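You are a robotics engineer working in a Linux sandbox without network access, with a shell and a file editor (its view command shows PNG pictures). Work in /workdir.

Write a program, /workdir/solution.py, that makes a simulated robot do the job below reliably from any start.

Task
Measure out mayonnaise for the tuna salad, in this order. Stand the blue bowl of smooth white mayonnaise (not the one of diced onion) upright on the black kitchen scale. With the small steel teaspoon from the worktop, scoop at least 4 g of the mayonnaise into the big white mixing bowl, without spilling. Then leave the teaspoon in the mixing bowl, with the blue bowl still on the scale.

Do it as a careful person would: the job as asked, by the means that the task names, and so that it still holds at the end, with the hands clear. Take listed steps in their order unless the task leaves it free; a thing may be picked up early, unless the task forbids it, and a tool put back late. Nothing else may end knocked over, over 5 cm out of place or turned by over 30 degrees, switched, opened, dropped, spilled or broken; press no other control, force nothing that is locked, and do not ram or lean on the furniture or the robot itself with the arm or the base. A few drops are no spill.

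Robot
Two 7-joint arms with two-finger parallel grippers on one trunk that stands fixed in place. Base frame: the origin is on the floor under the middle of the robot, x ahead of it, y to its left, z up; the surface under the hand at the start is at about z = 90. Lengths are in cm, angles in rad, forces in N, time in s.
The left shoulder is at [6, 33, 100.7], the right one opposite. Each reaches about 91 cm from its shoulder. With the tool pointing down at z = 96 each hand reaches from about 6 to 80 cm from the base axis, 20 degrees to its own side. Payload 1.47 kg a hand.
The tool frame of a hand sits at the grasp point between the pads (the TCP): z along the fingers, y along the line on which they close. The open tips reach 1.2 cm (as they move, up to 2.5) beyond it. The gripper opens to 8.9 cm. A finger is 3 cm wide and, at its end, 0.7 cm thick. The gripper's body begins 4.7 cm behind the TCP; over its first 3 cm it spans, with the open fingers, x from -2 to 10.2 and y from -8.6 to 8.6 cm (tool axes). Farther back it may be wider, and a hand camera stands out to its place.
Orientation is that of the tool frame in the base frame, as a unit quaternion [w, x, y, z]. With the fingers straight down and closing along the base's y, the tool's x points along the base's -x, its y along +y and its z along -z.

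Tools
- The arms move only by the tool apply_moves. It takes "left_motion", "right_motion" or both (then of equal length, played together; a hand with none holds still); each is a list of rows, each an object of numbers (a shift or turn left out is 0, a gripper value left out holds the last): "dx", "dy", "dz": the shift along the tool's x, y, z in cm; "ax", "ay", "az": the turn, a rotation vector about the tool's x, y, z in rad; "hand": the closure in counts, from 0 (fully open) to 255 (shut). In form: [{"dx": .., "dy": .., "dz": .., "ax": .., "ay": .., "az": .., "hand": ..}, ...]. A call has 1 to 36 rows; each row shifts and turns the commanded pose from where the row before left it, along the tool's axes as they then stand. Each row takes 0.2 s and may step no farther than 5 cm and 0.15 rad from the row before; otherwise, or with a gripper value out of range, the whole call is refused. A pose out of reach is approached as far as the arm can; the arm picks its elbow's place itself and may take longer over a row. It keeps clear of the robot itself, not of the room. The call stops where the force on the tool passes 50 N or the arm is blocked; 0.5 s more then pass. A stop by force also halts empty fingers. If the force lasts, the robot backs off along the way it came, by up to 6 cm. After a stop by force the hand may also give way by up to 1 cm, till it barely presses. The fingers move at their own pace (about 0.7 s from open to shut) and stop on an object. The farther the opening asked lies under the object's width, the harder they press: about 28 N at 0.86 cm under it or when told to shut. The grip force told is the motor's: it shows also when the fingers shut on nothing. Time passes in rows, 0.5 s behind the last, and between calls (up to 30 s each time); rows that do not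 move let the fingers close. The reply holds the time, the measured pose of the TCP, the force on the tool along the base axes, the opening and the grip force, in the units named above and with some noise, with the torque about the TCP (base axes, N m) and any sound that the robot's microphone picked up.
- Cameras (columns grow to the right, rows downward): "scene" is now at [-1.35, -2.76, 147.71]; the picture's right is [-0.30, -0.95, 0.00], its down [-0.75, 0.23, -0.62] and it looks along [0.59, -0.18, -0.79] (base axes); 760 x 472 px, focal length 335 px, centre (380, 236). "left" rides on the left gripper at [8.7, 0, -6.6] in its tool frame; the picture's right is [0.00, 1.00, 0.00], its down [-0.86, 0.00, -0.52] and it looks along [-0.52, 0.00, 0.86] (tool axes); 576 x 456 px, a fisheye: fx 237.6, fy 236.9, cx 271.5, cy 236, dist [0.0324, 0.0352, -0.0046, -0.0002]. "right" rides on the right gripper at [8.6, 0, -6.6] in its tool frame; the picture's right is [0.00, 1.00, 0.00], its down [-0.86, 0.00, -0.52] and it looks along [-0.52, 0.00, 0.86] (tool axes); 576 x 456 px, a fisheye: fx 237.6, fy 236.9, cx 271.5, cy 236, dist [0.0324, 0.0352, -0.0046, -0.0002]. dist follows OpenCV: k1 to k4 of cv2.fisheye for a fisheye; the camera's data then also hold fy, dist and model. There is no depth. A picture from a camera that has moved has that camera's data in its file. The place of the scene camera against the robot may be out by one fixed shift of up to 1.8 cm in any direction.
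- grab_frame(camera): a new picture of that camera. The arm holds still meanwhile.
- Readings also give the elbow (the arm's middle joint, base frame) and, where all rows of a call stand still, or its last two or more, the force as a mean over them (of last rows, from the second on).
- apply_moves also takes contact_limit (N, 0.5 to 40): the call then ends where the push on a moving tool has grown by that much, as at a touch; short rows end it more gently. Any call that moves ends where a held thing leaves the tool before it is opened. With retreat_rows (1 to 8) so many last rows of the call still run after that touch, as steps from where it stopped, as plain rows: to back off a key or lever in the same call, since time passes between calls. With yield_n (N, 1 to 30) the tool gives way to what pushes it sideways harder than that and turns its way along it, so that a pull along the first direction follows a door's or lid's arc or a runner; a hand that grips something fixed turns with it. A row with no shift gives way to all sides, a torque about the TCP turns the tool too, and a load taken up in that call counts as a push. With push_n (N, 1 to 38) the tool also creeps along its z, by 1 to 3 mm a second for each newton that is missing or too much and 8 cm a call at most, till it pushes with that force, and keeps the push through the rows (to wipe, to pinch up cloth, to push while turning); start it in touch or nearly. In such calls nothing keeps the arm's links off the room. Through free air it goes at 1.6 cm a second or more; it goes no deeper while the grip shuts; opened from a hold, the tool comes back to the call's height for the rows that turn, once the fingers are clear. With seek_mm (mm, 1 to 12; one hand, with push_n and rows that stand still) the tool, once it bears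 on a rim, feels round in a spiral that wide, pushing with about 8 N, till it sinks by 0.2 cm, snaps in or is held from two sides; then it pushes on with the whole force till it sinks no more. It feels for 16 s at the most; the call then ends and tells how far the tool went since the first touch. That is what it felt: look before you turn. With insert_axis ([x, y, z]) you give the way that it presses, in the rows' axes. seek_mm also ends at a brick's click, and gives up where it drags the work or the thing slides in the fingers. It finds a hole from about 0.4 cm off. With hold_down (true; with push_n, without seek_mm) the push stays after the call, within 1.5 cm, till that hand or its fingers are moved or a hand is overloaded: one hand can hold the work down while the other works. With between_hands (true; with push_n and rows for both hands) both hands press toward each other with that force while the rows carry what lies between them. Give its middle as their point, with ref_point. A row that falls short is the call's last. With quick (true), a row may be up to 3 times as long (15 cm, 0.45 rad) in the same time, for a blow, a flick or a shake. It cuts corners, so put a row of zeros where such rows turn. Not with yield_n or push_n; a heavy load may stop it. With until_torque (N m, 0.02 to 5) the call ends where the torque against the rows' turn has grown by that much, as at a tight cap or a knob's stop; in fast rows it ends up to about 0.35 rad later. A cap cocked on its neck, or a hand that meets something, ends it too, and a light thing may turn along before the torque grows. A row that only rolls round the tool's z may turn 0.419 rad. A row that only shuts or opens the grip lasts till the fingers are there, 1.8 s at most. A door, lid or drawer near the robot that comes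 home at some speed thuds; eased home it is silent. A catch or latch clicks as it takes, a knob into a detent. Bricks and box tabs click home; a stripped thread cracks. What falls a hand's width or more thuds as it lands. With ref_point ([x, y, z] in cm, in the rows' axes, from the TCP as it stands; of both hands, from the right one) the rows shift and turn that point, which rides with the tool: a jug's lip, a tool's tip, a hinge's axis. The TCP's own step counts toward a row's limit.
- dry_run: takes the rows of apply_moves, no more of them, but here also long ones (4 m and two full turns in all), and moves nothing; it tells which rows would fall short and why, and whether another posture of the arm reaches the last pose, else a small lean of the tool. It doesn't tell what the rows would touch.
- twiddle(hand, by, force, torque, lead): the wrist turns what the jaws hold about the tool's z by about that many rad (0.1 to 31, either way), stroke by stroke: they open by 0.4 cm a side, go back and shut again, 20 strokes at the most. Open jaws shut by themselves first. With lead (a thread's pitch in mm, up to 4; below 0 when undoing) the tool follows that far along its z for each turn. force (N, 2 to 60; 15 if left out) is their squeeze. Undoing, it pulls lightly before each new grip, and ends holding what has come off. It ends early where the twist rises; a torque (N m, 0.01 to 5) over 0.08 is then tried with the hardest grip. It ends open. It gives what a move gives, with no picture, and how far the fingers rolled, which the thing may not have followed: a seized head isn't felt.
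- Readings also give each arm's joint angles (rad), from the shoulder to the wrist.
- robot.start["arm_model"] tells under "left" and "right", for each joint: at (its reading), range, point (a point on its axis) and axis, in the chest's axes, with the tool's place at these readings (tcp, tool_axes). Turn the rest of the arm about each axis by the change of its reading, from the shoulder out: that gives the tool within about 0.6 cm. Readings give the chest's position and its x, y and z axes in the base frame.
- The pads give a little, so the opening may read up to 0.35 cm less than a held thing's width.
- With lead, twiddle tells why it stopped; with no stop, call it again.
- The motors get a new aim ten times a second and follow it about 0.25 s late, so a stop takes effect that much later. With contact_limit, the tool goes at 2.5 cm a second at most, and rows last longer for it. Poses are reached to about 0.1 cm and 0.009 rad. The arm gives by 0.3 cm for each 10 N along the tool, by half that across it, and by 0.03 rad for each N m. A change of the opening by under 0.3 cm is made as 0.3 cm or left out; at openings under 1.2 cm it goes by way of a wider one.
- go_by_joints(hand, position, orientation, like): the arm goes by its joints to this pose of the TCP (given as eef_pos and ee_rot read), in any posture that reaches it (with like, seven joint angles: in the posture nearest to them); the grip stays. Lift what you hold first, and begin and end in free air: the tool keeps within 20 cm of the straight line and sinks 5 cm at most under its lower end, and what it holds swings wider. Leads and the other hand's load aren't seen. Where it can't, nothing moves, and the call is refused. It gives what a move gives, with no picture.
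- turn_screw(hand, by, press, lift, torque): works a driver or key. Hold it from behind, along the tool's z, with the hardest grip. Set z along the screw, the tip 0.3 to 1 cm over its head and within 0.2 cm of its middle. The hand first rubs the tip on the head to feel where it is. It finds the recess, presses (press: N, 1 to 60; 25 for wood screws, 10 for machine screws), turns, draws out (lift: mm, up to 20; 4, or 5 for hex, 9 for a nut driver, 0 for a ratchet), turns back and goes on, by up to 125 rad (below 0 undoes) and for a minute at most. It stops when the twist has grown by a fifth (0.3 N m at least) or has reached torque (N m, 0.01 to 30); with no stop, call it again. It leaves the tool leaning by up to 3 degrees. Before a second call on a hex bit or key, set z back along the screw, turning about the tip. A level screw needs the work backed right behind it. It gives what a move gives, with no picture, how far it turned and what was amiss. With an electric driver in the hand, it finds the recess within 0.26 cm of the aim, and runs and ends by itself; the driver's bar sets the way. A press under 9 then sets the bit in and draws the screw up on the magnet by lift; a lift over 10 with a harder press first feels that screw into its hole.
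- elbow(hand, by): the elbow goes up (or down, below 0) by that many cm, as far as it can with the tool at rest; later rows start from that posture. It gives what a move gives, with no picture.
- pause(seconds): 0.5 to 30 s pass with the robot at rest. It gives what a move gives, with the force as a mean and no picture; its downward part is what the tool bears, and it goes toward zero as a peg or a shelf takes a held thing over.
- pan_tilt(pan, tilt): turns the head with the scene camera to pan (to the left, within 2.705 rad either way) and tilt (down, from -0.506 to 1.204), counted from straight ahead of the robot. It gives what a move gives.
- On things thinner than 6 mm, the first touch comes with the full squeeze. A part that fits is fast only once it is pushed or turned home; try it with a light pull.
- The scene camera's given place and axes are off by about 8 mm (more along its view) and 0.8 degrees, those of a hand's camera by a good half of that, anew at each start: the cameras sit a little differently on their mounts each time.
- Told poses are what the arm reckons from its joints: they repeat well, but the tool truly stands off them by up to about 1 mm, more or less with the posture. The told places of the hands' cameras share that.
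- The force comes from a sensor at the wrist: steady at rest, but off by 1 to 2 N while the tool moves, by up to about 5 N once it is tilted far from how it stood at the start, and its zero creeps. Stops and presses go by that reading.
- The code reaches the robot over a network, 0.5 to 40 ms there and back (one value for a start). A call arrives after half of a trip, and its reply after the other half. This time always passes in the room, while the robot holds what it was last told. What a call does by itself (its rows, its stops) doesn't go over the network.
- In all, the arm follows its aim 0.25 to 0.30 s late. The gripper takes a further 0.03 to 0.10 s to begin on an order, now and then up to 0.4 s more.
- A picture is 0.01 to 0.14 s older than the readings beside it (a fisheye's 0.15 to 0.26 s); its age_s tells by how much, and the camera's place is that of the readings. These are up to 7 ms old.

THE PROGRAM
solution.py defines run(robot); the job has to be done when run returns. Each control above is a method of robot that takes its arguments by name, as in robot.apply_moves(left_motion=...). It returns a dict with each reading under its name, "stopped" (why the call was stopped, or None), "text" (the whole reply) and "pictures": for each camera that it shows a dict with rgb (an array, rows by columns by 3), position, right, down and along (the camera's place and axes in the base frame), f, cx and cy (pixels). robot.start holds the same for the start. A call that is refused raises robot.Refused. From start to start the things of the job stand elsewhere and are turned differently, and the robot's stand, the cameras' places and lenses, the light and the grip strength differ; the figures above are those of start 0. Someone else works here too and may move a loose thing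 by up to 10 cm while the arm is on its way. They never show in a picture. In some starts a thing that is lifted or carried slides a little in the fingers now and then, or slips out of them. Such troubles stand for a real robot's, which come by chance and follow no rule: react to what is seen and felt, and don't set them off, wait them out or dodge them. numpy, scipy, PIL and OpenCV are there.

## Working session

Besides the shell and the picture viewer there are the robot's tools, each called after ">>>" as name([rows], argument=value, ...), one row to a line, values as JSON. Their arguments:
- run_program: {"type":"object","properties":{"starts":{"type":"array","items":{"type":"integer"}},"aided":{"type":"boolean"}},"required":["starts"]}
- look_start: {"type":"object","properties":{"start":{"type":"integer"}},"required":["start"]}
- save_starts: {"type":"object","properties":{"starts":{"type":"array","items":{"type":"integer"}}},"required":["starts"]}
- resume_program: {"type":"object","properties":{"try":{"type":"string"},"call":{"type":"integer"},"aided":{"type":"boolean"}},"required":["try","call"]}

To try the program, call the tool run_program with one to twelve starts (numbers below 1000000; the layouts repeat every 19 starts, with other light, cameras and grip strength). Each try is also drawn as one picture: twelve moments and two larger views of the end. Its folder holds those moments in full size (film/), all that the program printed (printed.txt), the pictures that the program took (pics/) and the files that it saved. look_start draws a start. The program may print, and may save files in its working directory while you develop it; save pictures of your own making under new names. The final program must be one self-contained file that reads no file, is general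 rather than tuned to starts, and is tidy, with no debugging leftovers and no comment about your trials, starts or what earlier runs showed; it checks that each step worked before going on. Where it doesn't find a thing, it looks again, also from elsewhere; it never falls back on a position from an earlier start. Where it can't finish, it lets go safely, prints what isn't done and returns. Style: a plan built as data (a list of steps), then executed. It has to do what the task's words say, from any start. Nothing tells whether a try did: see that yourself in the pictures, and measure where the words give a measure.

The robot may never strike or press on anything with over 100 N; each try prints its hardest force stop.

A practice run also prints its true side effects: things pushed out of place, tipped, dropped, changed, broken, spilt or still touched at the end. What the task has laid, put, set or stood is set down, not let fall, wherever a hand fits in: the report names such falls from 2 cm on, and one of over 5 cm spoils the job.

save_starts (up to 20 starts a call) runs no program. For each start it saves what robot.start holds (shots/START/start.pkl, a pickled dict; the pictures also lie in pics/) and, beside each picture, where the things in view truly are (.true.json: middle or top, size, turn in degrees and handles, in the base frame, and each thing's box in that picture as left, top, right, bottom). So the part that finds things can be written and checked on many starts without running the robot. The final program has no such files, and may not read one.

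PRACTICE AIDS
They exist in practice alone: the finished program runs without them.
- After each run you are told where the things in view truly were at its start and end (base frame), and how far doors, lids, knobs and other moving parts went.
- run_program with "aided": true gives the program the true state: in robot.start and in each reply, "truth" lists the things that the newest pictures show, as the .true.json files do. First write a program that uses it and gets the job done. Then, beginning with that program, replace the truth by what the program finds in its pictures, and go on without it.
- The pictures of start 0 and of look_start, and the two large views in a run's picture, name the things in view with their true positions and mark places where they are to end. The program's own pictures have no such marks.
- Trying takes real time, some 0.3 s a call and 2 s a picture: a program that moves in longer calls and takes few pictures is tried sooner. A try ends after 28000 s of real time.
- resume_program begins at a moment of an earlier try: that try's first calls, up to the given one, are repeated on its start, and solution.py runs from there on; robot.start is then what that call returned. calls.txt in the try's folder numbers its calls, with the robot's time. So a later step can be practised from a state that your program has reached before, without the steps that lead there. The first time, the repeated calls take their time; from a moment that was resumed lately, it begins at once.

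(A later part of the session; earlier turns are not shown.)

```bash
cd /workdir && cut -c1-220 runs/031_start18/log.txt | sed -n 80,125p
```

```text
69.0 left pause [29.74, 35.35, 105.58] F [-0.2, -0.3, -0.2] w 8.89 q [-0.49, -1.54, 0.18, 2.89, 0.4, 1.22, -0.36] el [-19.0, 18.0, 107.0]  
  [v011_left]
70.8 left apply_moves [26.59, 20.97, 105.61] F [0.0, 0.0, -0.4] w 8.89 q [-0.1, -1.58, 0.27, 2.86, 0.59, 1.33, -0.54] el [-23.0, 29.0, 105.0]  
71.8 left pause [26.61, 21.01, 105.59] F [0.1, -0.1, -0.5] w 8.89 q [-0.1, -1.58, 0.27, 2.86, 0.58, 1.33, -0.54] el [-23.0, 29.0, 105.0]  
  [v012_left]
find spoon <[36.54, 25.37, 88.41] h-138.2 p18> like=0.343 next=0.076 rank=1.000 pitch=17.678 z=88.409
TROUBLE the fingers cannot get at the teaspoon
76.3 left apply_moves [26.61, 21.01, 105.6] F [-0.2, 0.1, -0.5] w 8.89 q [-0.1, -1.58, 0.27, 2.86, 0.58, 1.33, -0.54] el [-23.0, 29.0, 105.0]  
77.7 left apply_moves [31.37, 26.68, 105.56] F [-0.3, -0.7, -0.4] w 8.89 q [-0.28, -1.45, 0.28, 2.85, 0.56, 1.18, -0.48] el [-21.0, 24.0, 109.0]  
78.7 left pause [31.35, 26.66, 105.55] F [-0.5, -0.5, -0.2] w 8.89 q [-0.28, -1.45, 0.28, 2.85, 0.56, 1.18, -0.48] el [-21.0, 24.0, 109.0]  
  [v013_left]
80.2 left apply_moves [29.28, 34.77, 105.6] F [-0.3, -0.2, -0.3] w 8.89 q [-0.48, -1.57, 0.18, 2.89, 0.4, 1.24, -0.37] el [-20.0, 18.0, 106.0]  
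81.2 left pause [29.29, 34.74, 105.61] F [-0.3, -0.2, -0.4] w 8.89 q [-0.48, -1.57, 0.19, 2.89, 0.41, 1.24, -0.37] el [-20.0, 18.0, 106.0]  
  [v014_left]
83.1 left apply_moves [25.78, 20.42, 105.67] F [0.0, -0.1, -0.3] w 8.89 q [-0.1, -1.61, 0.26, 2.86, 0.61, 1.36, -0.57] el [-23.0, 29.0, 105.0]  
84.1 left pause [25.77, 20.42, 105.67] F [0.1, -0.3, -0.3] w 8.89 q [-0.1, -1.61, 0.26, 2.86, 0.61, 1.36, -0.56] el [-23.0, 29.0, 104.0]  
  [v015_left]
find spoon <[36.67, 25.55, 89.44] h-137.4 p6> like=0.410 next=0.085 rank=1.000 pitch=5.917 z=89.442
TROUBLE the fingers cannot get at the teaspoon
88.5 left apply_moves [25.77, 20.42, 105.67] F [0.0, -0.1, -0.2] w 8.89 q [-0.1, -1.61, 0.26, 2.86, 0.61, 1.36, -0.56] el [-23.0, 29.0, 105.0]  
89.9 left apply_moves [31.52, 26.82, 105.62] F [-0.2, 0.1, -0.2] w 8.89 q [-0.31, -1.45, 0.3, 2.85, 0.57, 1.19, -0.5] el [-21.0, 23.0, 109.0]  
90.9 left pause [31.49, 26.79, 105.63] F [-0.3, -0.1, -0.3] w 8.89 q [-0.31, -1.45, 0.3, 2.85, 0.57, 1.19, -0.5] el [-21.0, 23.0, 109.0]  
  [v016_left]
92.4 left apply_moves [29.38, 34.97, 105.57] F [0.0, -0.3, -0.1] w 8.89 q [-0.51, -1.56, 0.18, 2.88, 0.42, 1.24, -0.39] el [-19.0, 18.0, 106.0]  
93.4 left pause [29.38, 34.94, 105.59] F [-0.3, -0.3, -0.6] w 8.89 q [-0.51, -1.56, 0.18, 2.88, 0.42, 1.24, -0.39] el [-19.0, 18.0, 106.0]  
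  [v017_left]
95.2 left apply_moves [25.94, 20.51, 105.57] F [-0.2, -0.3, -0.3] w 8.89 q [-0.12, -1.61, 0.27, 2.86, 0.62, 1.37, -0.58] el [-23.0, 28.0, 105.0]  
96.3 left pause [25.96, 20.54, 105.56] F [-0.2, -0.4, -0.6] w 8.89 q [-0.12, -1.61, 0.27, 2.86, 0.62, 1.37, -0.57] el [-23.0, 28.0, 105.0]  
  [v018_left]
find spoon <[36.5, 25.2, 87.83] h-137.9 p19> like=0.347 next=0.096 rank=2.000 pitch=19.250 z=87.829
TROUBLE the fingers cannot get at the teaspoon
100.7 left apply_moves [25.96, 20.54, 105.56] F [0.0, -0.2, -0.4] w 8.89 q [-0.12, -1.61, 0.27, 2.86, 0.62, 1.37, -0.57] el [-23.0, 28.0, 105.0]  
102.1 left apply_moves [31.35, 26.54, 105.59] F [-0.2, 0.0, -0.1] w 8.89 q [-0.32, -1.46, 0.3, 2.84, 0.59, 1.2, -0.51] el [-21.0, 23.0, 109.0]  
103.2 left pause [31.35, 26.54, 105.6] F [-0.1, -0.3, -0.2] w 8.89 q [-0.32, -1.46, 0.3, 2.84, 0.59, 1.2, -0.51] el [-21.0, 23.0, 109.0]  
  [v019_left]
104.6 left apply_moves [29.3, 34.71, 105.61] F [-0.1, 0.0, -0.5] w 8.89 q [-0.52, -1.58, 0.2, 2.89, 0.44, 1.25, -0.4] el [-19.0, 18.0, 106.0]  
105.7 left pause [29.3, 34.68, 105.61] F [-0.2, -0.1, -0.2] w 8.89 q [-0.52, -1.58, 0.2, 2.89, 0.44, 1.25, -0.4] el [-19.0, 18.0, 106.0]  
  [v020_left]
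107.5 left apply_moves [25.63, 20.3, 105.61] F [0.1, -0.2, -0.5] w 8.89 q [-0.14, -1.62, 0.27, 2.85, 0.64, 1.4, -0.6] el [-23.0, 28.0, 104.0]  
108.5 left pause [25.64, 20.33, 105.62] F [-0.2, -0.1, -0.3] w 8.89 q [-0.14, -1.62, 0.27, 2.85, 0.64, 1.4, -0.6] el [-23.0, 28.0, 104.0]  
  [v021_left]
find spoon <[36.76, 25.45, 88.0] h-135.9 p12> like=0.371 next=0.082 rank=3.000 pitch=12.205 z=87.996
TROUBLE the fingers cannot get at the teaspoon
112.6 left apply_moves [25.64, 20.33, 105.62] F [-0.1, -0.1, -0.2] w 8.89 q [-0.14, -1.62, 0.27, 2.85, 0.64, 1.4, -0.6] el [-23.0, 28.0, 104.0]  
114.0 left apply_moves [31.65, 26.65, 105.61] F [-0.1, -0.2, -0.3] w 8.89 q [-0.35, -1.46, 0.31, 2.84, 0.61, 1.2, -0.53] el [-20.0, 22.0, 109.0]  
115.0 left pause [31.63, 26.63, 105.62] F [-0.3, -0.3, -0.4] w 8.89 q [-0.34, -1.46, 0.31, 2.84, 0.61, 1.2, -0.53] el [-20.0, 22.0, 109.0]  
```

```bash
cd /workdir && cat src/a_head.py src/e_arm.py
```

```text
"""Weigh out mayonnaise: blue bowl onto the scale, spoonfuls into the mixing bowl, spoon left there.

Lengths are in cm and angles in degrees, in the robot's base frame unless said otherwise.
"""
from collections import Counter
from collections.abc import Callable
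from dataclasses import dataclass, replace
from functools import cached_property
from itertools import product

import cv2
import numpy as np
from scipy import ndimage
from scipy.spatial.transform import Rotation

WORKTOP = 90.0
UP = np.array([0.0, 0.0, 1.0])

MAYO_RADIUS, MAYO_HEIGHT = 4.15, 4.7
MIXING_RADIUS, MIXING_HEIGHT, MIXING_FLOOR = 10.9, 10.0, 1.0
SCALE_HALF, SCALE_HEIGHT = (11.0, 8.5), 1.8
PAN_OFFSET, DISPLAY_OFFSET, DISPLAY_HALF = 1.8, -8.6, (1.2, 3.0)
SPOON_MIDDLE, HEAD_OFFSET, HEAD_HALF = 0.8, 4.6, (2.28, 1.39)


class Trouble(Exception):
    """A step did not work out as it should."""


class Setback(Trouble):
    """What an earlier step had achieved no longer holds."""


# ---------------------------------------------------------------------------- geometry

def turn(axis, degrees):
    return Rotation.from_euler(axis, degrees, degrees=True).as_matrix()


def aim(heading, lean=0.0):
    """Tool axes: the camera's side faces `heading`, the fingers lean that way from straight down."""
    return turn("z", heading) @ turn("y", -lean) @ np.diag([1.0, -1.0, -1.0])


def towards(heading):
    return np.array([np.cos(np.radians(heading)), np.sin(np.radians(heading)), 0.0])


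def bearing(vector):
    return float(np.degrees(np.arctan2(vector[1], vector[0])))


def wrap(degrees):
    return (degrees + 180.0) % 360.0 - 180.0


def at_height(point, z):
    return np.array([point[0], point[1], z], float)


def apart(a, b):
    """Horizontal distance."""
    return np.linalg.norm(np.asarray(a)[..., :2] - np.asarray(b)[..., :2], axis=-1)


def angle_between(axes_a, axes_b):
    return float(np.degrees(Rotation.from_matrix(axes_a.T @ axes_b).magnitude()))


def ellipse(half_x, half_y, count=72):
    angles = np.linspace(0, 2 * np.pi, count, endpoint=False)
    return np.stack([half_x * np.cos(angles), half_y * np.sin(angles), np.zeros(count)], -1)


def rectangle(half_x, half_y, count=16, share=0.85):
    """Points along the four sides, short of the corners."""
    run = np.linspace(-share, share, count)
    return np.array([point for s in (-1, 1) for t in run
                     for point in ((s * half_x, t * half_y, 0), (t * half_x, s * half_y, 0))])


def climb(score, start, steps, rounds=5):
    """Pattern search for the nearest maximum; the steps halve each round, and a step of 0 fixes its value."""
    best, steps = np.array(start, float), np.array(steps, float)
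    moves = np.array([m for m in product(*[(-1, 0, 1) if step else (0,) for step in steps]) if 0 < np.abs(m).sum() <= 2])
    value = score(best)
    for _ in range(rounds):
        for _ in range(12):
            values = [score(best + move * steps) for move in moves]
            if max(values) <= value + 1e-9:
                break
            best, value = best + moves[int(np.argmax(values))] * steps, max(values)
        steps /= 2
    return best, value


@dataclass
class Thing:
    """Where something is: the middle of its top (or rim), how it is turned, and its radius if round."""
    place: np.ndarray
    heading: float = 0.0
    pitch: float = 0.0
    roll: float = 0.0
    radius: float = 0.0

    @property
    def axes(self):
        (c, s, _), (run, rise, _), (flat, tilt, _) = towards(self.heading), towards(self.pitch), towards(self.roll)
        side, up = np.array([-s, c, 0]), np.array([-c * rise, -s * rise, run])
        return np.array([[c * run, s * run, rise], flat * side + tilt * up, flat * up - tilt * side])

    def points(self, local):
        return self.place + np.asarray(local, float) @ self.axes


# ---------------------------------------------------------------------------- the arms

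CAMERA_MOUNT = np.array([8.7, 0.0, -6.6])
CAMERA_LEAN = 31.0
PALM_EDGE = np.array([3.8, 0.0, -4.7])
PAD_HALF, SHUT_TIP = 1.5, 2.5
PAD_CORNER = np.array([-1.1, 0.0, 2.0])
FLATTEST_LEAN = 58.0
FULL_OPENING = 8.9
TRAVEL_HEIGHT = WORKTOP + 15.0
PARKING = {"left": ((28.0, 48.0, 120.0), aim(20, 15)), "right": ((25.0, -50.0, 120.0), aim(-20, 15))}


def box(xs, ys, zs):
    return np.array(list(product(xs, ys, zs)), float)


def finger_parts(opening):
    """Points on the pads and on the links behind them, in the tool's frame: one array for each part."""
    half, tip = opening / 2, SHUT_TIP - 1.3 * (opening / FULL_OPENING) ** 2.5
    return [part for side in (-1, 1) for part in (
        box(np.linspace(-PAD_HALF, PAD_HALF, 5), (side * half, side * (half + 0.68)), tip - np.arange(5.0)),
        box((-0.8, 0, 0.8), (side * half, side * (half + 1.3)), tip - 1.1 - np.arange(5.0)))]


def linkage_parts(opening):
    """Corners of the two linkages that carry the fingers, in the tool's frame."""
    half, back = opening / 2, -1.3 * (opening / FULL_OPENING) ** 2.5
    return [np.vstack([box((-1.2, 1.2), (side * half, side * (half + 2.4)), (back - 1.4, back - 3.5)),
                       box((-1.2, 1.2), (side * (half / 2 + 6.2),), (back - 3.8, -7.0))]) for side in (-1, 1)]


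def body_points(opening):
    """Points on the gripper behind its fingers and on its camera, in the tool's frame."""
    knuckle = 6.4 + opening / 4
    return np.vstack([box((-2.5, 0, 2.5), np.linspace(-5.2, 5.2, 5), (-4.7, -8)),
                      box((-1, 1), (-knuckle, knuckle), (-5.0 - opening / 6,)),
                      box((-5.5,), (-2, 2), (-8, -12)),
                      box((4.5, 7, 10.2), (-1.5, 1.5), (-5.5, -8.5))])


def hand_points(opening):
    return np.vstack([*finger_parts(opening), body_points(opening)])


def clearance(points, thing):
    """How far each point stays outside a round thing that stands on the worktop (below 0: inside)."""
    return np.maximum(apart(points, thing.place) - thing.radius, points[..., 2] - thing.place[2])


class Arm:
    """One arm with its gripper and camera. Both arms share `readings` and `things` and keep them up to date."""

    def __init__(self, robot, side, readings, things):
        self.robot, self.side, self.readings, self.things = robot, side, readings, things
        self.shift = np.zeros(3)
        self.held, self.held_width, self.hold = None, 0.0, None
        model = robot.start["arm_model"][side]
        chest, axes = np.array(robot.start["chest position"]), np.array(robot.start["chest axes"])
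        self.rest, self.limits = np.array(model["at"]), np.array(model["range"])
        self.joint_points = chest + np.array(model["point"]) @ axes
        self.joint_axes = np.array(model["axis"]) @ axes
        self.rest_pose = chest + np.array(model["tcp"]) @ axes, (np.array(model["tool_axes"]) @ axes).T
        self.shoulder = self.joint_points[0]

    @property
    def tcp(self):
        return np.array(self.readings[f"{self.side}_eef_pos"], float)

    @property
    def tool(self):
        return Rotation.from_quat(np.roll(self.readings[f"{self.side}_ee_rot"], -1)).as_matrix()

    @property
    def opening(self):
        return self.readings[f"{self.side}_gripper_width"]

    @property
    def pose(self):
        return self.tcp, self.tool

    def outward(self, point):
        """The heading from the shoulder to a point."""
        return bearing(np.asarray(point) - self.shoulder)

    def forward(self, angles):
        """The tool's pose, and a point and the direction of each joint's axis, at these joint angles."""
        rotation, origin, points, axes = np.eye(3), np.zeros(3), [], []
        turns = Rotation.from_rotvec(self.joint_axes * (angles - self.rest)[:, None]).as_matrix()
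        for point, axis, step in zip(self.joint_points, self.joint_axes, turns):
            points.append(rotation @ point + origin)
            axes.append(rotation @ axis)
            origin, rotation = origin + rotation @ (point - step @ point), rotation @ step
        return rotation @ self.rest_pose[0] + origin, rotation @ self.rest_pose[1], np.array(points), np.array(axes)

    def posture(self, tcp, tool):
        """Joint angles for a pose with the elbow up and a little bent, or None if it is out of reach."""
        angles = np.array([0.4, 0.2, 0.0, 1.8, 0.0, 1.3, 0.0])
        for _ in range(80):
            now, now_tool, points, axes = self.forward(angles)
            miss = np.r_[(tcp - now) / 30, Rotation.from_matrix(tool @ now_tool.T).as_rotvec()]
            if np.linalg.norm(miss) < 1e-3:
                return angles if angles[3] > 0.7 else None
            jacobian = np.vstack([np.cross(axes, now - points).T / 30, axes.T])
            jacobian[:, 2] = 0
            change = jacobian.T @ np.linalg.solve(jacobian @ jacobian.T + 1e-3 * np.eye(6), miss)
            angles = angles + change * min(1.0, 0.4 / np.abs(change).max())
            angles[:6] = np.clip(angles[:6], *self.limits[:6].T)
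            angles[6] = (angles[6] + np.pi) % (2 * np.pi) - np.pi
        return None

    def reaches(self, tcp, tool):
        return self.posture(tcp, tool) is not None

    def call(self, control, **arguments):
        """Runs a control and returns why it stopped early, if it did. Notices a thing that has slipped out."""
        try:
            self.readings.update(getattr(self.robot, control)(**arguments))
        except self.robot.Refused as refusal:
            raise Trouble(f"the robot refused a move ({refusal})") from refusal
        stopped = self.readings["stopped"]
        log(self.readings["time_s"], self.side, control, self.tcp, 'F', self.readings[f"{self.side}_force"], 'w', self.opening, 'q', np.array(self.readings[f"{self.side}_joint angles"]), 'el', np.round(self.readings[f"{self.side}_elbow"]), stopped or '', self.readings.get('sound', '') if 'sound' in self.readings['text'] else '')  # DEBUG
        if self.held and self.opening < max(self.held_width - 0.9, 0.15):
            name = self.held
            self.release(FULL_OPENING)
            raise Trouble(f"the {name} slipped out of the fingers")
        return stopped

    def rows(self, poses, speed, turn_rate):
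        """Rows of apply_moves that lead straight through the poses, at cm/s and degrees/s."""
        tcp, tool, rows = self.tcp, self.tool, []
        for goal, goal_tool in poses:
            twist = Rotation.from_matrix(tool.T @ goal_tool).as_rotvec()
            seconds = max(np.linalg.norm(goal - tcp) / speed, np.degrees(np.linalg.norm(twist)) / turn_rate)
            count = max(1, int(np.ceil(seconds / 0.2)))
            for _ in range(count):
                values = np.r_[tool.T @ (goal - tcp), twist] / count
                rows.append(dict(zip(("dx", "dy", "dz", "ax", "ay", "az"), map(float, values))))
                tool = tool @ Rotation.from_rotvec(twist / count).as_matrix()
            tcp = np.asarray(goal, float)
        return rows

    def would_reach(self, poses):
        """Whether the arm can go through the poses from its present posture."""
        reply = self.robot.dry_run(**{f"{self.side}_motion": self.rows(poses, 40.0, 60.0)})
        return "every row is in reach" in reply["text"]

    def play(self, rows, **options):
        for first in range(0, len(rows), 36):
            stopped = self.call("apply_moves", **{f"{self.side}_motion": rows[first:first + 36]}, **options)
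            if stopped:
                return stopped
        return None

    def move(self, *poses, speed=20.0, turn_rate=40.0):
        """Goes through the poses in free air."""
        stopped = self.play(self.rows(poses, speed, turn_rate))
        if stopped or np.linalg.norm(self.tcp - poses[-1][0]) > 1.0 or angle_between(self.tool, poses[-1][1]) > 5:
            raise Trouble(f"the {self.side} hand did not get where it should ({stopped or 'out of reach'})")

    def feel(self, *poses, limit, speed=2.5, turn_rate=20.0):
        """Goes slowly through the poses; stops and returns True where it meets `limit` newtons."""
        return bool(self.play(self.rows(poses, speed, turn_rate), contact_limit=limit))

    def grip(self, width):
        self.play([{"hand": int(np.clip(255 * (1 - width / FULL_OPENING), 0, 255))}])

    def take(self, name, widths):
        """Shuts the fingers on a thing, and checks by the opening that they hold it."""
        self.grip(widths[0] - 1.0)
        if not widths[0] < self.opening < widths[1]:
            self.grip(widths[1] + 1.5)
            raise Trouble(f"the fingers missed the {name}")
        self.held, self.held_width = name, self.opening

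    def release(self, width):
        self.things[self.held] = self.hold.lying(*self.pose) if self.hold else Thing(self.tcp)
        self.held = self.hold = None
        self.grip(width)

    def wait(self, seconds):
        self.call("pause", seconds=seconds)

    def within_reach(self, tcp, tool):
        """The pose, drawn toward the middle of the arm's range as far as is needed to reach it."""
        while not self.reaches(tcp, tool) and abs(apart(tcp, self.shoulder) - 42) > 2:
            tcp = tcp - 1.5 * np.sign(apart(tcp, self.shoulder) - 42) * towards(self.outward(tcp))
        return tcp, tool

    def rise(self, height=TRAVEL_HEIGHT):
        if self.tcp[2] < height - 0.5:
            self.move(self.within_reach(at_height(self.tcp, height), self.tool), speed=12.0)

    def travel(self, tcp, tool):
        """Goes to a pose over the things on the worktop; the wrist turns the way that avoids its stop."""
        self.rise()
        above = self.within_reach(at_height(tcp, max(tcp[2], TRAVEL_HEIGHT)), tool)
        wrist = [wrap(bearing(axes[:, 1]) + 90 - self.outward(place)) for place, axes in ((self.tcp, self.tool), above)]
        halfway = (self.tcp + above[0]) / 2
        detour = [(halfway, aim(self.outward(halfway) + np.mean(wrist), 15))] if np.ptp(wrist) > 150 else []
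        self.move(*detour, above, (tcp, tool))

    def park(self):
        """Goes aside, out of the scene camera's way, into a fresh elbow-up posture."""
        tcp, tool = np.array(PARKING[self.side][0]), PARKING[self.side][1]
        if np.linalg.norm(self.tcp - tcp) < 1 and angle_between(self.tool, tool) < 5:
            return
        self.rise(TRAVEL_HEIGHT + 8)
        self.call("go_by_joints", hand=self.side, position=tcp.tolist(), like=self.posture(tcp, tool).tolist(),
                  orientation=np.roll(Rotation.from_matrix(tool).as_quat(), 1).tolist())

    def picture(self):
        self.wait(0.5)
        reply = self.robot.grab_frame(camera=self.side); self.truth = reply.get('truth'); return reply["pictures"][self.side]  # DEBUG
        return self.robot.grab_frame(camera=self.side)["pictures"][self.side]

    def look(self):
        """A view from the hand's camera. The gripper and a held spoon, which is followed, count as not seen."""
        view, (tcp, tool) = View(self.picture(), self.shift), self.pose
        for part in finger_parts(self.opening) + linkage_parts(self.opening):
            view.hide(tcp + part @ tool.T)
        view.seen[int(view.project(tcp + tool @ PALM_EDGE)[1]):] = 0
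        view.tcp, view.tool, view.opening, view.truth, view.hold = tcp, tool, self.opening, self.truth, self.hold and (self.hold.head, self.hold.level)  # DEBUG
        keep(view, self.side)  # DEBUG
        if self.hold:
            self.hold = self.hold.followed(view, tcp, tool)
            for part in np.split(self.hold.in_tool(spoon_outline(0.35)[0]), 2):
                view.hide(tcp + part @ tool.T)
        return view

    def look_down_on(self, point, height=26.0):
        """Takes the camera over a point, `height` above the worktop, and returns its view."""
        tool = aim(self.outward(point), CAMERA_LEAN + 4)
        camera = at_height(point, WORKTOP + height) - 2 * towards(self.outward(point))
        self.travel(*self.within_reach(camera - tool @ CAMERA_MOUNT, tool))
        return self.look()

    def look_from_both_sides(self, point):
        return [self.look_down_on(point + 10 * towards(self.outward(point) + side)) for side in (115, -115)]

    def calibrate(self):
        """Finds how the camera sits on its mount; returns whether the fingers showed clearly enough."""
        self.shift, sharpness = camera_shift(self.picture(), self.tcp, self.tool, self.opening)
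        log('calib', self.side, self.shift, sharpness)  # DEBUG
        return sharpness > 2.0
```

```bash
cd /workdir && cat src/f_kitchen.py src/i_scoop.py src/z_plan.py
```

```text
# ---------------------------------------------------------------------------- what the robot knows

BLUE_BOWL, MIXING_BOWL, SCALE, SPOON = "blue bowl", "mixing bowl", "scale", "teaspoon"
SEARCH_MIDDLE, SEARCH_HALF = np.array([54.0, 0.0, WORKTOP]), (34.0, 50.0)
MIXING_PROFILE = (4.6, 6.8, 8.3, 9.3, 10.0), (MIXING_FLOOR, 2.6, 4.2, 6.6, MIXING_HEIGHT)


class Kitchen:
    """The two arms, where each thing was last seen, and how far the scooping has got."""

    def __init__(self, robot):
        self.robot = robot
        self.things, readings = {}, dict(robot.start)
        self.arms = [Arm(robot, side, readings, self.things) for side in ("left", "right")]
        self.spoon_arm, self.bowl_arm = self.arms
        self.spoon_in_use = False
        self.weights, self.shakes_left = [], []
        self.dollop = 0.0

    @property
    def grams_taken(self):
        return self.weights[0] - self.weights[-1] if self.weights else 0

    def choose_spoon_arm(self):
        """Changes arms if the other one is much nearer to the teaspoon; readies one and takes the other aside."""
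        place = self.things[SPOON].place
        if apart(self.bowl_arm.shoulder, place) < apart(self.spoon_arm.shoulder, place) - 15:
            self.spoon_arm, self.bowl_arm = self.bowl_arm, self.spoon_arm
        self.bowl_arm.park()
        self.spoon_arm.rise()
        self.spoon_arm.grip(FULL_OPENING)
        return self.spoon_arm

    def on_scale(self, points, margin=0.0):
        if SCALE not in self.things:
            return False
        scale = self.things[SCALE]
        return within((points - scale.place) @ turn("z", scale.heading), 0, np.add(SCALE_HALF, margin))

    def ground(self, points, margin=0.0):
        """The height of the worktop or the scale under points."""
        return WORKTOP + SCALE_HEIGHT * self.on_scale(points, margin)

    def surface(self, points, margin):
        """The greatest height of the worktop, the scale and the two bowls within `margin` of points."""
        bowl, from_middle = self.things[BLUE_BOWL], apart(points, self.things[MIXING_BOWL].place)
        in_mixing_bowl = WORKTOP + np.interp(from_middle + margin, *MIXING_PROFILE)
        return np.maximum.reduce([self.ground(points, margin),
                                  bowl.place[2] * (apart(points, bowl.place) < MAYO_RADIUS + margin),
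                                  in_mixing_bowl * (from_middle < MIXING_RADIUS + margin)])

    def spot(self, name, view, near, half, heading=None):
        """Looks for a thing in one view and remembers it if it is there."""
        if name == SCALE:
            thing = find_scale(view, near, half, heading)
        elif name == MIXING_BOWL:
            thing = find_mixing_bowl(view, near, half)
        elif name == SPOON:
            thing = glimpse_spoon(view, near, half)
        else:
            smooth = np.max(half) > MAYO_RADIUS and not self.spoon_in_use
            thing = find_mayonnaise(view, at_height(near, self.ground(near) + MAYO_HEIGHT), half, smooth)
            if thing and self.ground(thing.place) != self.ground(near):
                thing = find_mayonnaise(view, at_height(thing.place, self.ground(thing.place) + MAYO_HEIGHT), 4.0, smooth)
        log('spot', name, thing, dbg())  # DEBUG
        if thing:
            self.things[name] = thing
        return thing

    def spot_again(self, name, view):
        """Looks for a thing where it was, then as far round that place as someone may have moved it."""
        before = self.things[name]
        return self.spot(name, view, before.place, 12.0, before.heading)

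    def weigh(self, view):
        """Returns what the scale shows, if the view makes it out, and notes it unless something has been added."""
        scale = self.spot_again(SCALE, view)
        grams = scale and read_scale(view, scale)
        log('weight', grams, dbg())  # DEBUG
        if grams and grams <= max(self.weights, default=grams):
            self.weights.append(grams)
        return grams

    def overview(self, pan=0.0):
        self.bowl_arm.call("pan_tilt", pan=pan, tilt=0.85)
        return View(self.robot.grab_frame(camera="scene")["pictures"]["scene"])

    def guesses(self, name):
        """Places to look for a thing: where it was, where the scene camera shows it, then all over."""
        if name in self.things:
            yield self.things[name].place
        for pan in (0.0, 0.45, -0.45):
            for arm in self.arms:
                arm.park()
            if self.spot(name, self.overview(pan), SEARCH_MIDDLE, SEARCH_HALF):
                yield self.things[name].place
        for y, x in product((24, 0, -24), (-12, 12)):
            yield SEARCH_MIDDLE + (x, y, 0)

    def locate(self, name, height=26.0):
        """Finds a bowl or the scale from above with the hand's camera; returns it and the view."""
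        for guess in self.guesses(name):
            for _ in range(2):
                view = self.bowl_arm.look_down_on(guess, height)
                thing = self.spot(name, view, guess, 14.0)
                if not thing:
                    break
                if apart(thing.place, guess) < 6:
                    return thing, view
                guess = thing.place
        raise Trouble(f"the {name} was not found")

    def buried(self, spoon):
        return clearance(spoon.points(SPOON_HEAD), self.things[BLUE_BOWL]) < -1.2

    def spoon_in(self, views, near):
        """The teaspoon in these views: in the mayonnaise, flat on the ground if that fits, or propped up."""
        bowl = self.things[BLUE_BOWL]
        if self.spoon_in_use and apart(near, bowl.place) < 15:
            spoon = find_buried_spoon(views, bowl)
            if spoon and self.buried(spoon):
                return spoon
        spoon = find_spoon(views, near, 13.0)
        if not spoon:
            return None
        level = at_height(spoon.place, self.ground(spoon.place) + SPOON_MIDDLE)
        flat, match = fit_spoon(views, Thing(level, spoon.heading))
        lies_flat = abs(spoon.place[2] - level[2]) < 1.3 and match > 0.85 * spoon_match(views, spoon.points(SPOON_OUTLINE))
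        return replace(flat if lies_flat else spoon, roll=0.0)

    def locate_spoon(self):
        """Finds the teaspoon from three places above it; returns it and the views."""
        for guess in self.guesses(SPOON):
            for _ in range(2):
                views = [self.spoon_arm.look_down_on(guess), *self.spoon_arm.look_from_both_sides(guess)]
                spoon = self.spoon_in(views, guess)
                log('find spoon', spoon, dbg())  # DEBUG
                if not spoon:
                    break
                self.things[SPOON] = spoon
                if apart(spoon.place, guess) < 7:
                    return spoon, views
                guess = spoon.place
        raise Trouble("the teaspoon was not found")


def survey(kitchen):
    for arm in kitchen.arms:
        arm.park()
        if not arm.calibrate():
            arm.look_down_on(arm.shoulder + (45, 0, 0))
            arm.calibrate()
            arm.park()
    view = kitchen.overview()
    for name in (SCALE, MIXING_BOWL, BLUE_BOWL):
        if not kitchen.spot(name, view, SEARCH_MIDDLE, SEARCH_HALF):
            kitchen.locate(name)
    if not kitchen.spot(SPOON, view, SEARCH_MIDDLE, SEARCH_HALF):
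        kitchen.locate_spoon()


def all_found(kitchen):
    return len(kitchen.things) == 4


# ---------------------------------------------------------------------------- scooping

GRAMS_WANTED = 4
GRAMS_ROUNDING, GRAMS_CLINGING = 1, 2  # allowances for the display and for what stays on the spoon
DOLLOP_PER_GRAM = 0.9  # square cm of the mixing bowl that a gram covers at least
SHAKES = (6.0, 9.0, 12.0)  # strokes in cm, gentlest first: hard ones work the spoon loose
CARRY_HEIGHT = WORKTOP + MIXING_HEIGHT + 2.5
SWIVEL = -21.0  # off the arm's line, which keeps the wrist away from its stop and its straight posture
# The spoon's head through the blue bowl: cm forward of its middle, cm over its rim, degrees of dip.
SCOOP_STROKE = ((-1.4, 3.0, 55), (-1.4, 0.5, 55), (-1.3, -1.8, 55), (0.3, -2.2, 30), (0.5, -0.6, 15), (0.4, 1.8, 0))


def scoop_stroke(kitchen):
    arm, bowl = kitchen.spoon_arm, kitchen.things[BLUE_BOWL]
    heading = arm.outward(bowl.place) + SWIVEL
    return [arm.hold.pose(bowl.place + forward * towards(heading) + over * UP, heading, dip)
            for forward, over, dip in SCOOP_STROKE]


def look_into_blue_bowl(kitchen):
    if not bowl_seen_on_pan(kitchen, kitchen.spoon_arm.look()):
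        raise Setback("the blue bowl is no longer on the middle of the scale")


def fill_spoon(kitchen):
    """Draws the spoon through the mayonnaise, lifts it well clear, and reads the scale."""
    arm, bowl = kitchen.spoon_arm, kitchen.things[BLUE_BOWL]
    heading = arm.outward(bowl.place) + SWIVEL
    carry_spoon(kitchen, bowl.place - 7.5 * towards(heading) + 2.5 * UP, heading)
    look_into_blue_bowl(kitchen)
    arm.move(scoop_stroke(kitchen)[0], speed=12.0)
    look_into_blue_bowl(kitchen)
    stroke = scoop_stroke(kitchen)
    kitchen.shakes_left = list(SHAKES)
    if arm.feel(*stroke, limit=4, speed=2.0, turn_rate=17.0):
        arm.move((arm.tcp + 4.5 * UP, arm.tool), stroke[-1], speed=3.0, turn_rate=17.0)
    for swivel in (0, -25, 10):
        carry_spoon(kitchen, at_height(kitchen.things[BLUE_BOWL].place, CARRY_HEIGHT), heading + swivel)
        if kitchen.weigh(arm.look()):
            break


def carry_spoon_over_mixing_bowl(kitchen):
    arm = kitchen.spoon_arm
    for _ in range(3):
        place = kitchen.things[MIXING_BOWL].place
        outward = arm.outward(place)
        carry_spoon(kitchen, at_height(place - 4 * towards(outward), CARRY_HEIGHT), outward + SWIVEL)
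        mixing = kitchen.spot_again(MIXING_BOWL, arm.look())
        if not mixing:
            arm.park()
            kitchen.locate(MIXING_BOWL, 32.0)
            kitchen.bowl_arm.park()
        elif apart(mixing.place, place) < 2.5:
            return mixing
    raise Trouble("the mixing bowl is no longer where it was")


def tipping_poses(kitchen, mixing):
    """From level to just past upright in the mixing bowl, by a half turn of the wrist that the arm can make."""
    arm = kitchen.spoon_arm
    outward = arm.outward(mixing.place)
    dip = arm.hold.lean - np.clip(100 - arm.hold.lean, SPOON_LEAN, FLATTEST_LEAN)
    for short, swivel in product((2.3, 4.0, 5.5), (SWIVEL, SWIVEL / 2)):
        spot = mixing.place - short * towards(outward) + 1.2 * towards(outward + 90)
        poses = [arm.hold.pose(at_height(spot, CARRY_HEIGHT - 6.0 * share), outward + swivel, dip * share, -180 * share)
                 for share in np.linspace(0, 1, 10)]
        poses = [(at_height(tcp, max(tcp[2], clear_height(kitchen, tcp, tool))), tool) for tcp, tool in poses]
        if arm.would_reach(poses):
            log('tipping', short, swivel)  # DEBUG
            return poses
    raise Trouble("the mixing bowl is out of reach")


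def look_at_dollop(kitchen, view):
    """Measures what lies in the mixing bowl; the spoon counts as empty once that fits what the scale has lost."""
    kitchen.spot_again(MIXING_BOWL, view)
    kitchen.dollop = dollop_area(view, kitchen.things[MIXING_BOWL])
    log('dollop', kitchen.dollop); DEBUG.clear()  # DEBUG
    if kitchen.dollop >= DOLLOP_PER_GRAM * (kitchen.grams_taken - GRAMS_ROUNDING):
        kitchen.shakes_left = []


def empty_spoon(kitchen):
    """Shakes the mayonnaise off the upright spoon and looks at what lies below."""
    arm = kitchen.spoon_arm
    mixing = carry_spoon_over_mixing_bowl(kitchen)
    poses = tipping_poses(kitchen, mixing)
    arm.move(*poses, speed=10.0)
    stroke = kitchen.shakes_left.pop(0)
    log('shake', stroke)  # DEBUG
    up, down = (dict(zip(("dx", "dy", "dz"), map(float, rise * arm.tool[2]))) for rise in (stroke, -stroke))
    arm.play([up, down] * 12 + [{}] * 2, quick=True)
    aside = 6.5 * towards(arm.outward(mixing.place) + SWIVEL - 90)
    arm.move(*poses[-2::-1], (poses[0][0] + aside, poses[0][1]), speed=10.0)
    look_at_dollop(kitchen, arm.look())


def scoop_mayonnaise(kitchen):
    arm = kitchen.spoon_arm
    if not arm.held:
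        raise Setback("the teaspoon has to be picked up again")
    kitchen.bowl_arm.park()
    try:
        if not kitchen.shakes_left:
            fill_spoon(kitchen)
        empty_spoon(kitchen)
    finally:
        if not arm.held:
            arm.park()
            look_at_dollop(kitchen, kitchen.locate(MIXING_BOWL)[1])
            kitchen.shakes_left = []


def enough_scooped(kitchen):
    """The scale and the dollop's size both say so, or one of them by a wide margin."""
    grams = GRAMS_WANTED + GRAMS_ROUNDING + (GRAMS_CLINGING if kitchen.spoon_arm.held else 0)
    shares = kitchen.grams_taken / grams, kitchen.dollop / (DOLLOP_PER_GRAM * grams)
    return min(shares) >= 1 or (max(shares) >= 2.5 and not kitchen.shakes_left)


def leave_spoon(kitchen):
    """Rests the spoon's head on the mixing bowl's bottom, its handle close over the wall, and lets go."""
    arm = kitchen.spoon_arm
    if not arm.held:
        raise Setback("the teaspoon has to be picked up again")
    mixing = carry_spoon_over_mixing_bowl(kitchen)
    heading = arm.outward(mixing.place)
    head_place = at_height(mixing.place + 2.2 * towards(heading - 15), WORKTOP + MIXING_FLOOR + 0.8)
    tcp, tool = arm.hold.pose(head_place, heading, 26.0)
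    arm.move((tcp + 6 * UP - 1.5 * towards(heading), tool), (tcp + 2.5 * UP, tool), speed=8.0)
    arm.look()
    tcp, tool = arm.hold.pose(head_place, heading, 26.0)
    arm.move((tcp + 2 * UP, tool), speed=8.0)
    lay_spoon_down(arm, tcp[2])


def spoon_seen_in_mixing_bowl(kitchen, view):
    mixing = kitchen.spot_again(MIXING_BOWL, view)
    return mixing is not None and clearance(kitchen.things[SPOON].points(SPOON_HEAD), mixing) < -3


def spoon_lies_in_mixing_bowl(kitchen):
    if kitchen.spoon_arm.held:
        return False
    kitchen.choose_spoon_arm()
    return spoon_seen_in_mixing_bowl(kitchen, kitchen.locate_spoon()[1][0])


# ---------------------------------------------------------------------------- the plan

@dataclass
class Step:
    """`action` is repeated, `attempts` times at the most, until `check` finds the goal reached."""
    goal: str
    action: Callable
    check: Callable
    attempts: int


PLAN = [
    Step("find the scale, both bowls and the teaspoon", survey, all_found, 2),
    Step("stand the blue bowl on the scale", stand_bowl_on_scale, bowl_stands_on_scale, 8),
    Step("pick up the teaspoon", pick_up_spoon, spoon_in_hand, 16),
    Step("scoop at least 4 g of mayonnaise into the mixing bowl", scoop_mayonnaise, enough_scooped, 10),
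    Step("leave the teaspoon in the mixing bowl", leave_spoon, spoon_lies_in_mixing_bowl, 4),
    Step("have the blue bowl still on the scale", stand_bowl_on_scale, bowl_stands_on_scale, 3),
]


def execute(plan, kitchen):
    """Works through the plan, from its top again after a setback; returns the steps that are not done."""
    index, attempts = 0, Counter()
    while index < len(plan) and attempts[index] <= plan[index].attempts:
        step, following = plan[index], index
        try:
            if step.check(kitchen):
                index += 1
                continue
            if attempts[index] < step.attempts:
                step.action(kitchen)
        except Trouble as trouble:
            print(f"While trying to {step.goal}: {trouble}.")
            log('TROUBLE', trouble)  # DEBUG
            kitchen.robot.grab_frame(camera='scene')  # DEBUG
            if 'not found' in str(trouble): break  # DEBUG
            following = 0 if isinstance(trouble, Setback) else index
        attempts[index] += 1
        index = following
    return plan[index:]


def clear_hands(kitchen):
    """Sets down whatever is still held and takes both hands aside."""
    for arm in kitchen.arms:
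        try:
            if arm.held == BLUE_BOWL:
                set_bowl_down(arm)
            elif arm.held == SPOON:
                lay_spoon_below(kitchen)
            arm.park()
        except Trouble as trouble:
            print(f"While clearing the {arm.side} hand: {trouble}.")


def run(robot):
    kitchen = Kitchen(robot)
    not_done = execute(PLAN, kitchen)
    clear_hands(kitchen)
    if not_done:
        print("Not done: " + "; ".join(step.goal for step in not_done) + ".")
    else:
        print(f"Done: {kitchen.grams_taken} g by the scale, covering {kitchen.dollop:.0f} square cm of the mixing bowl.")
```

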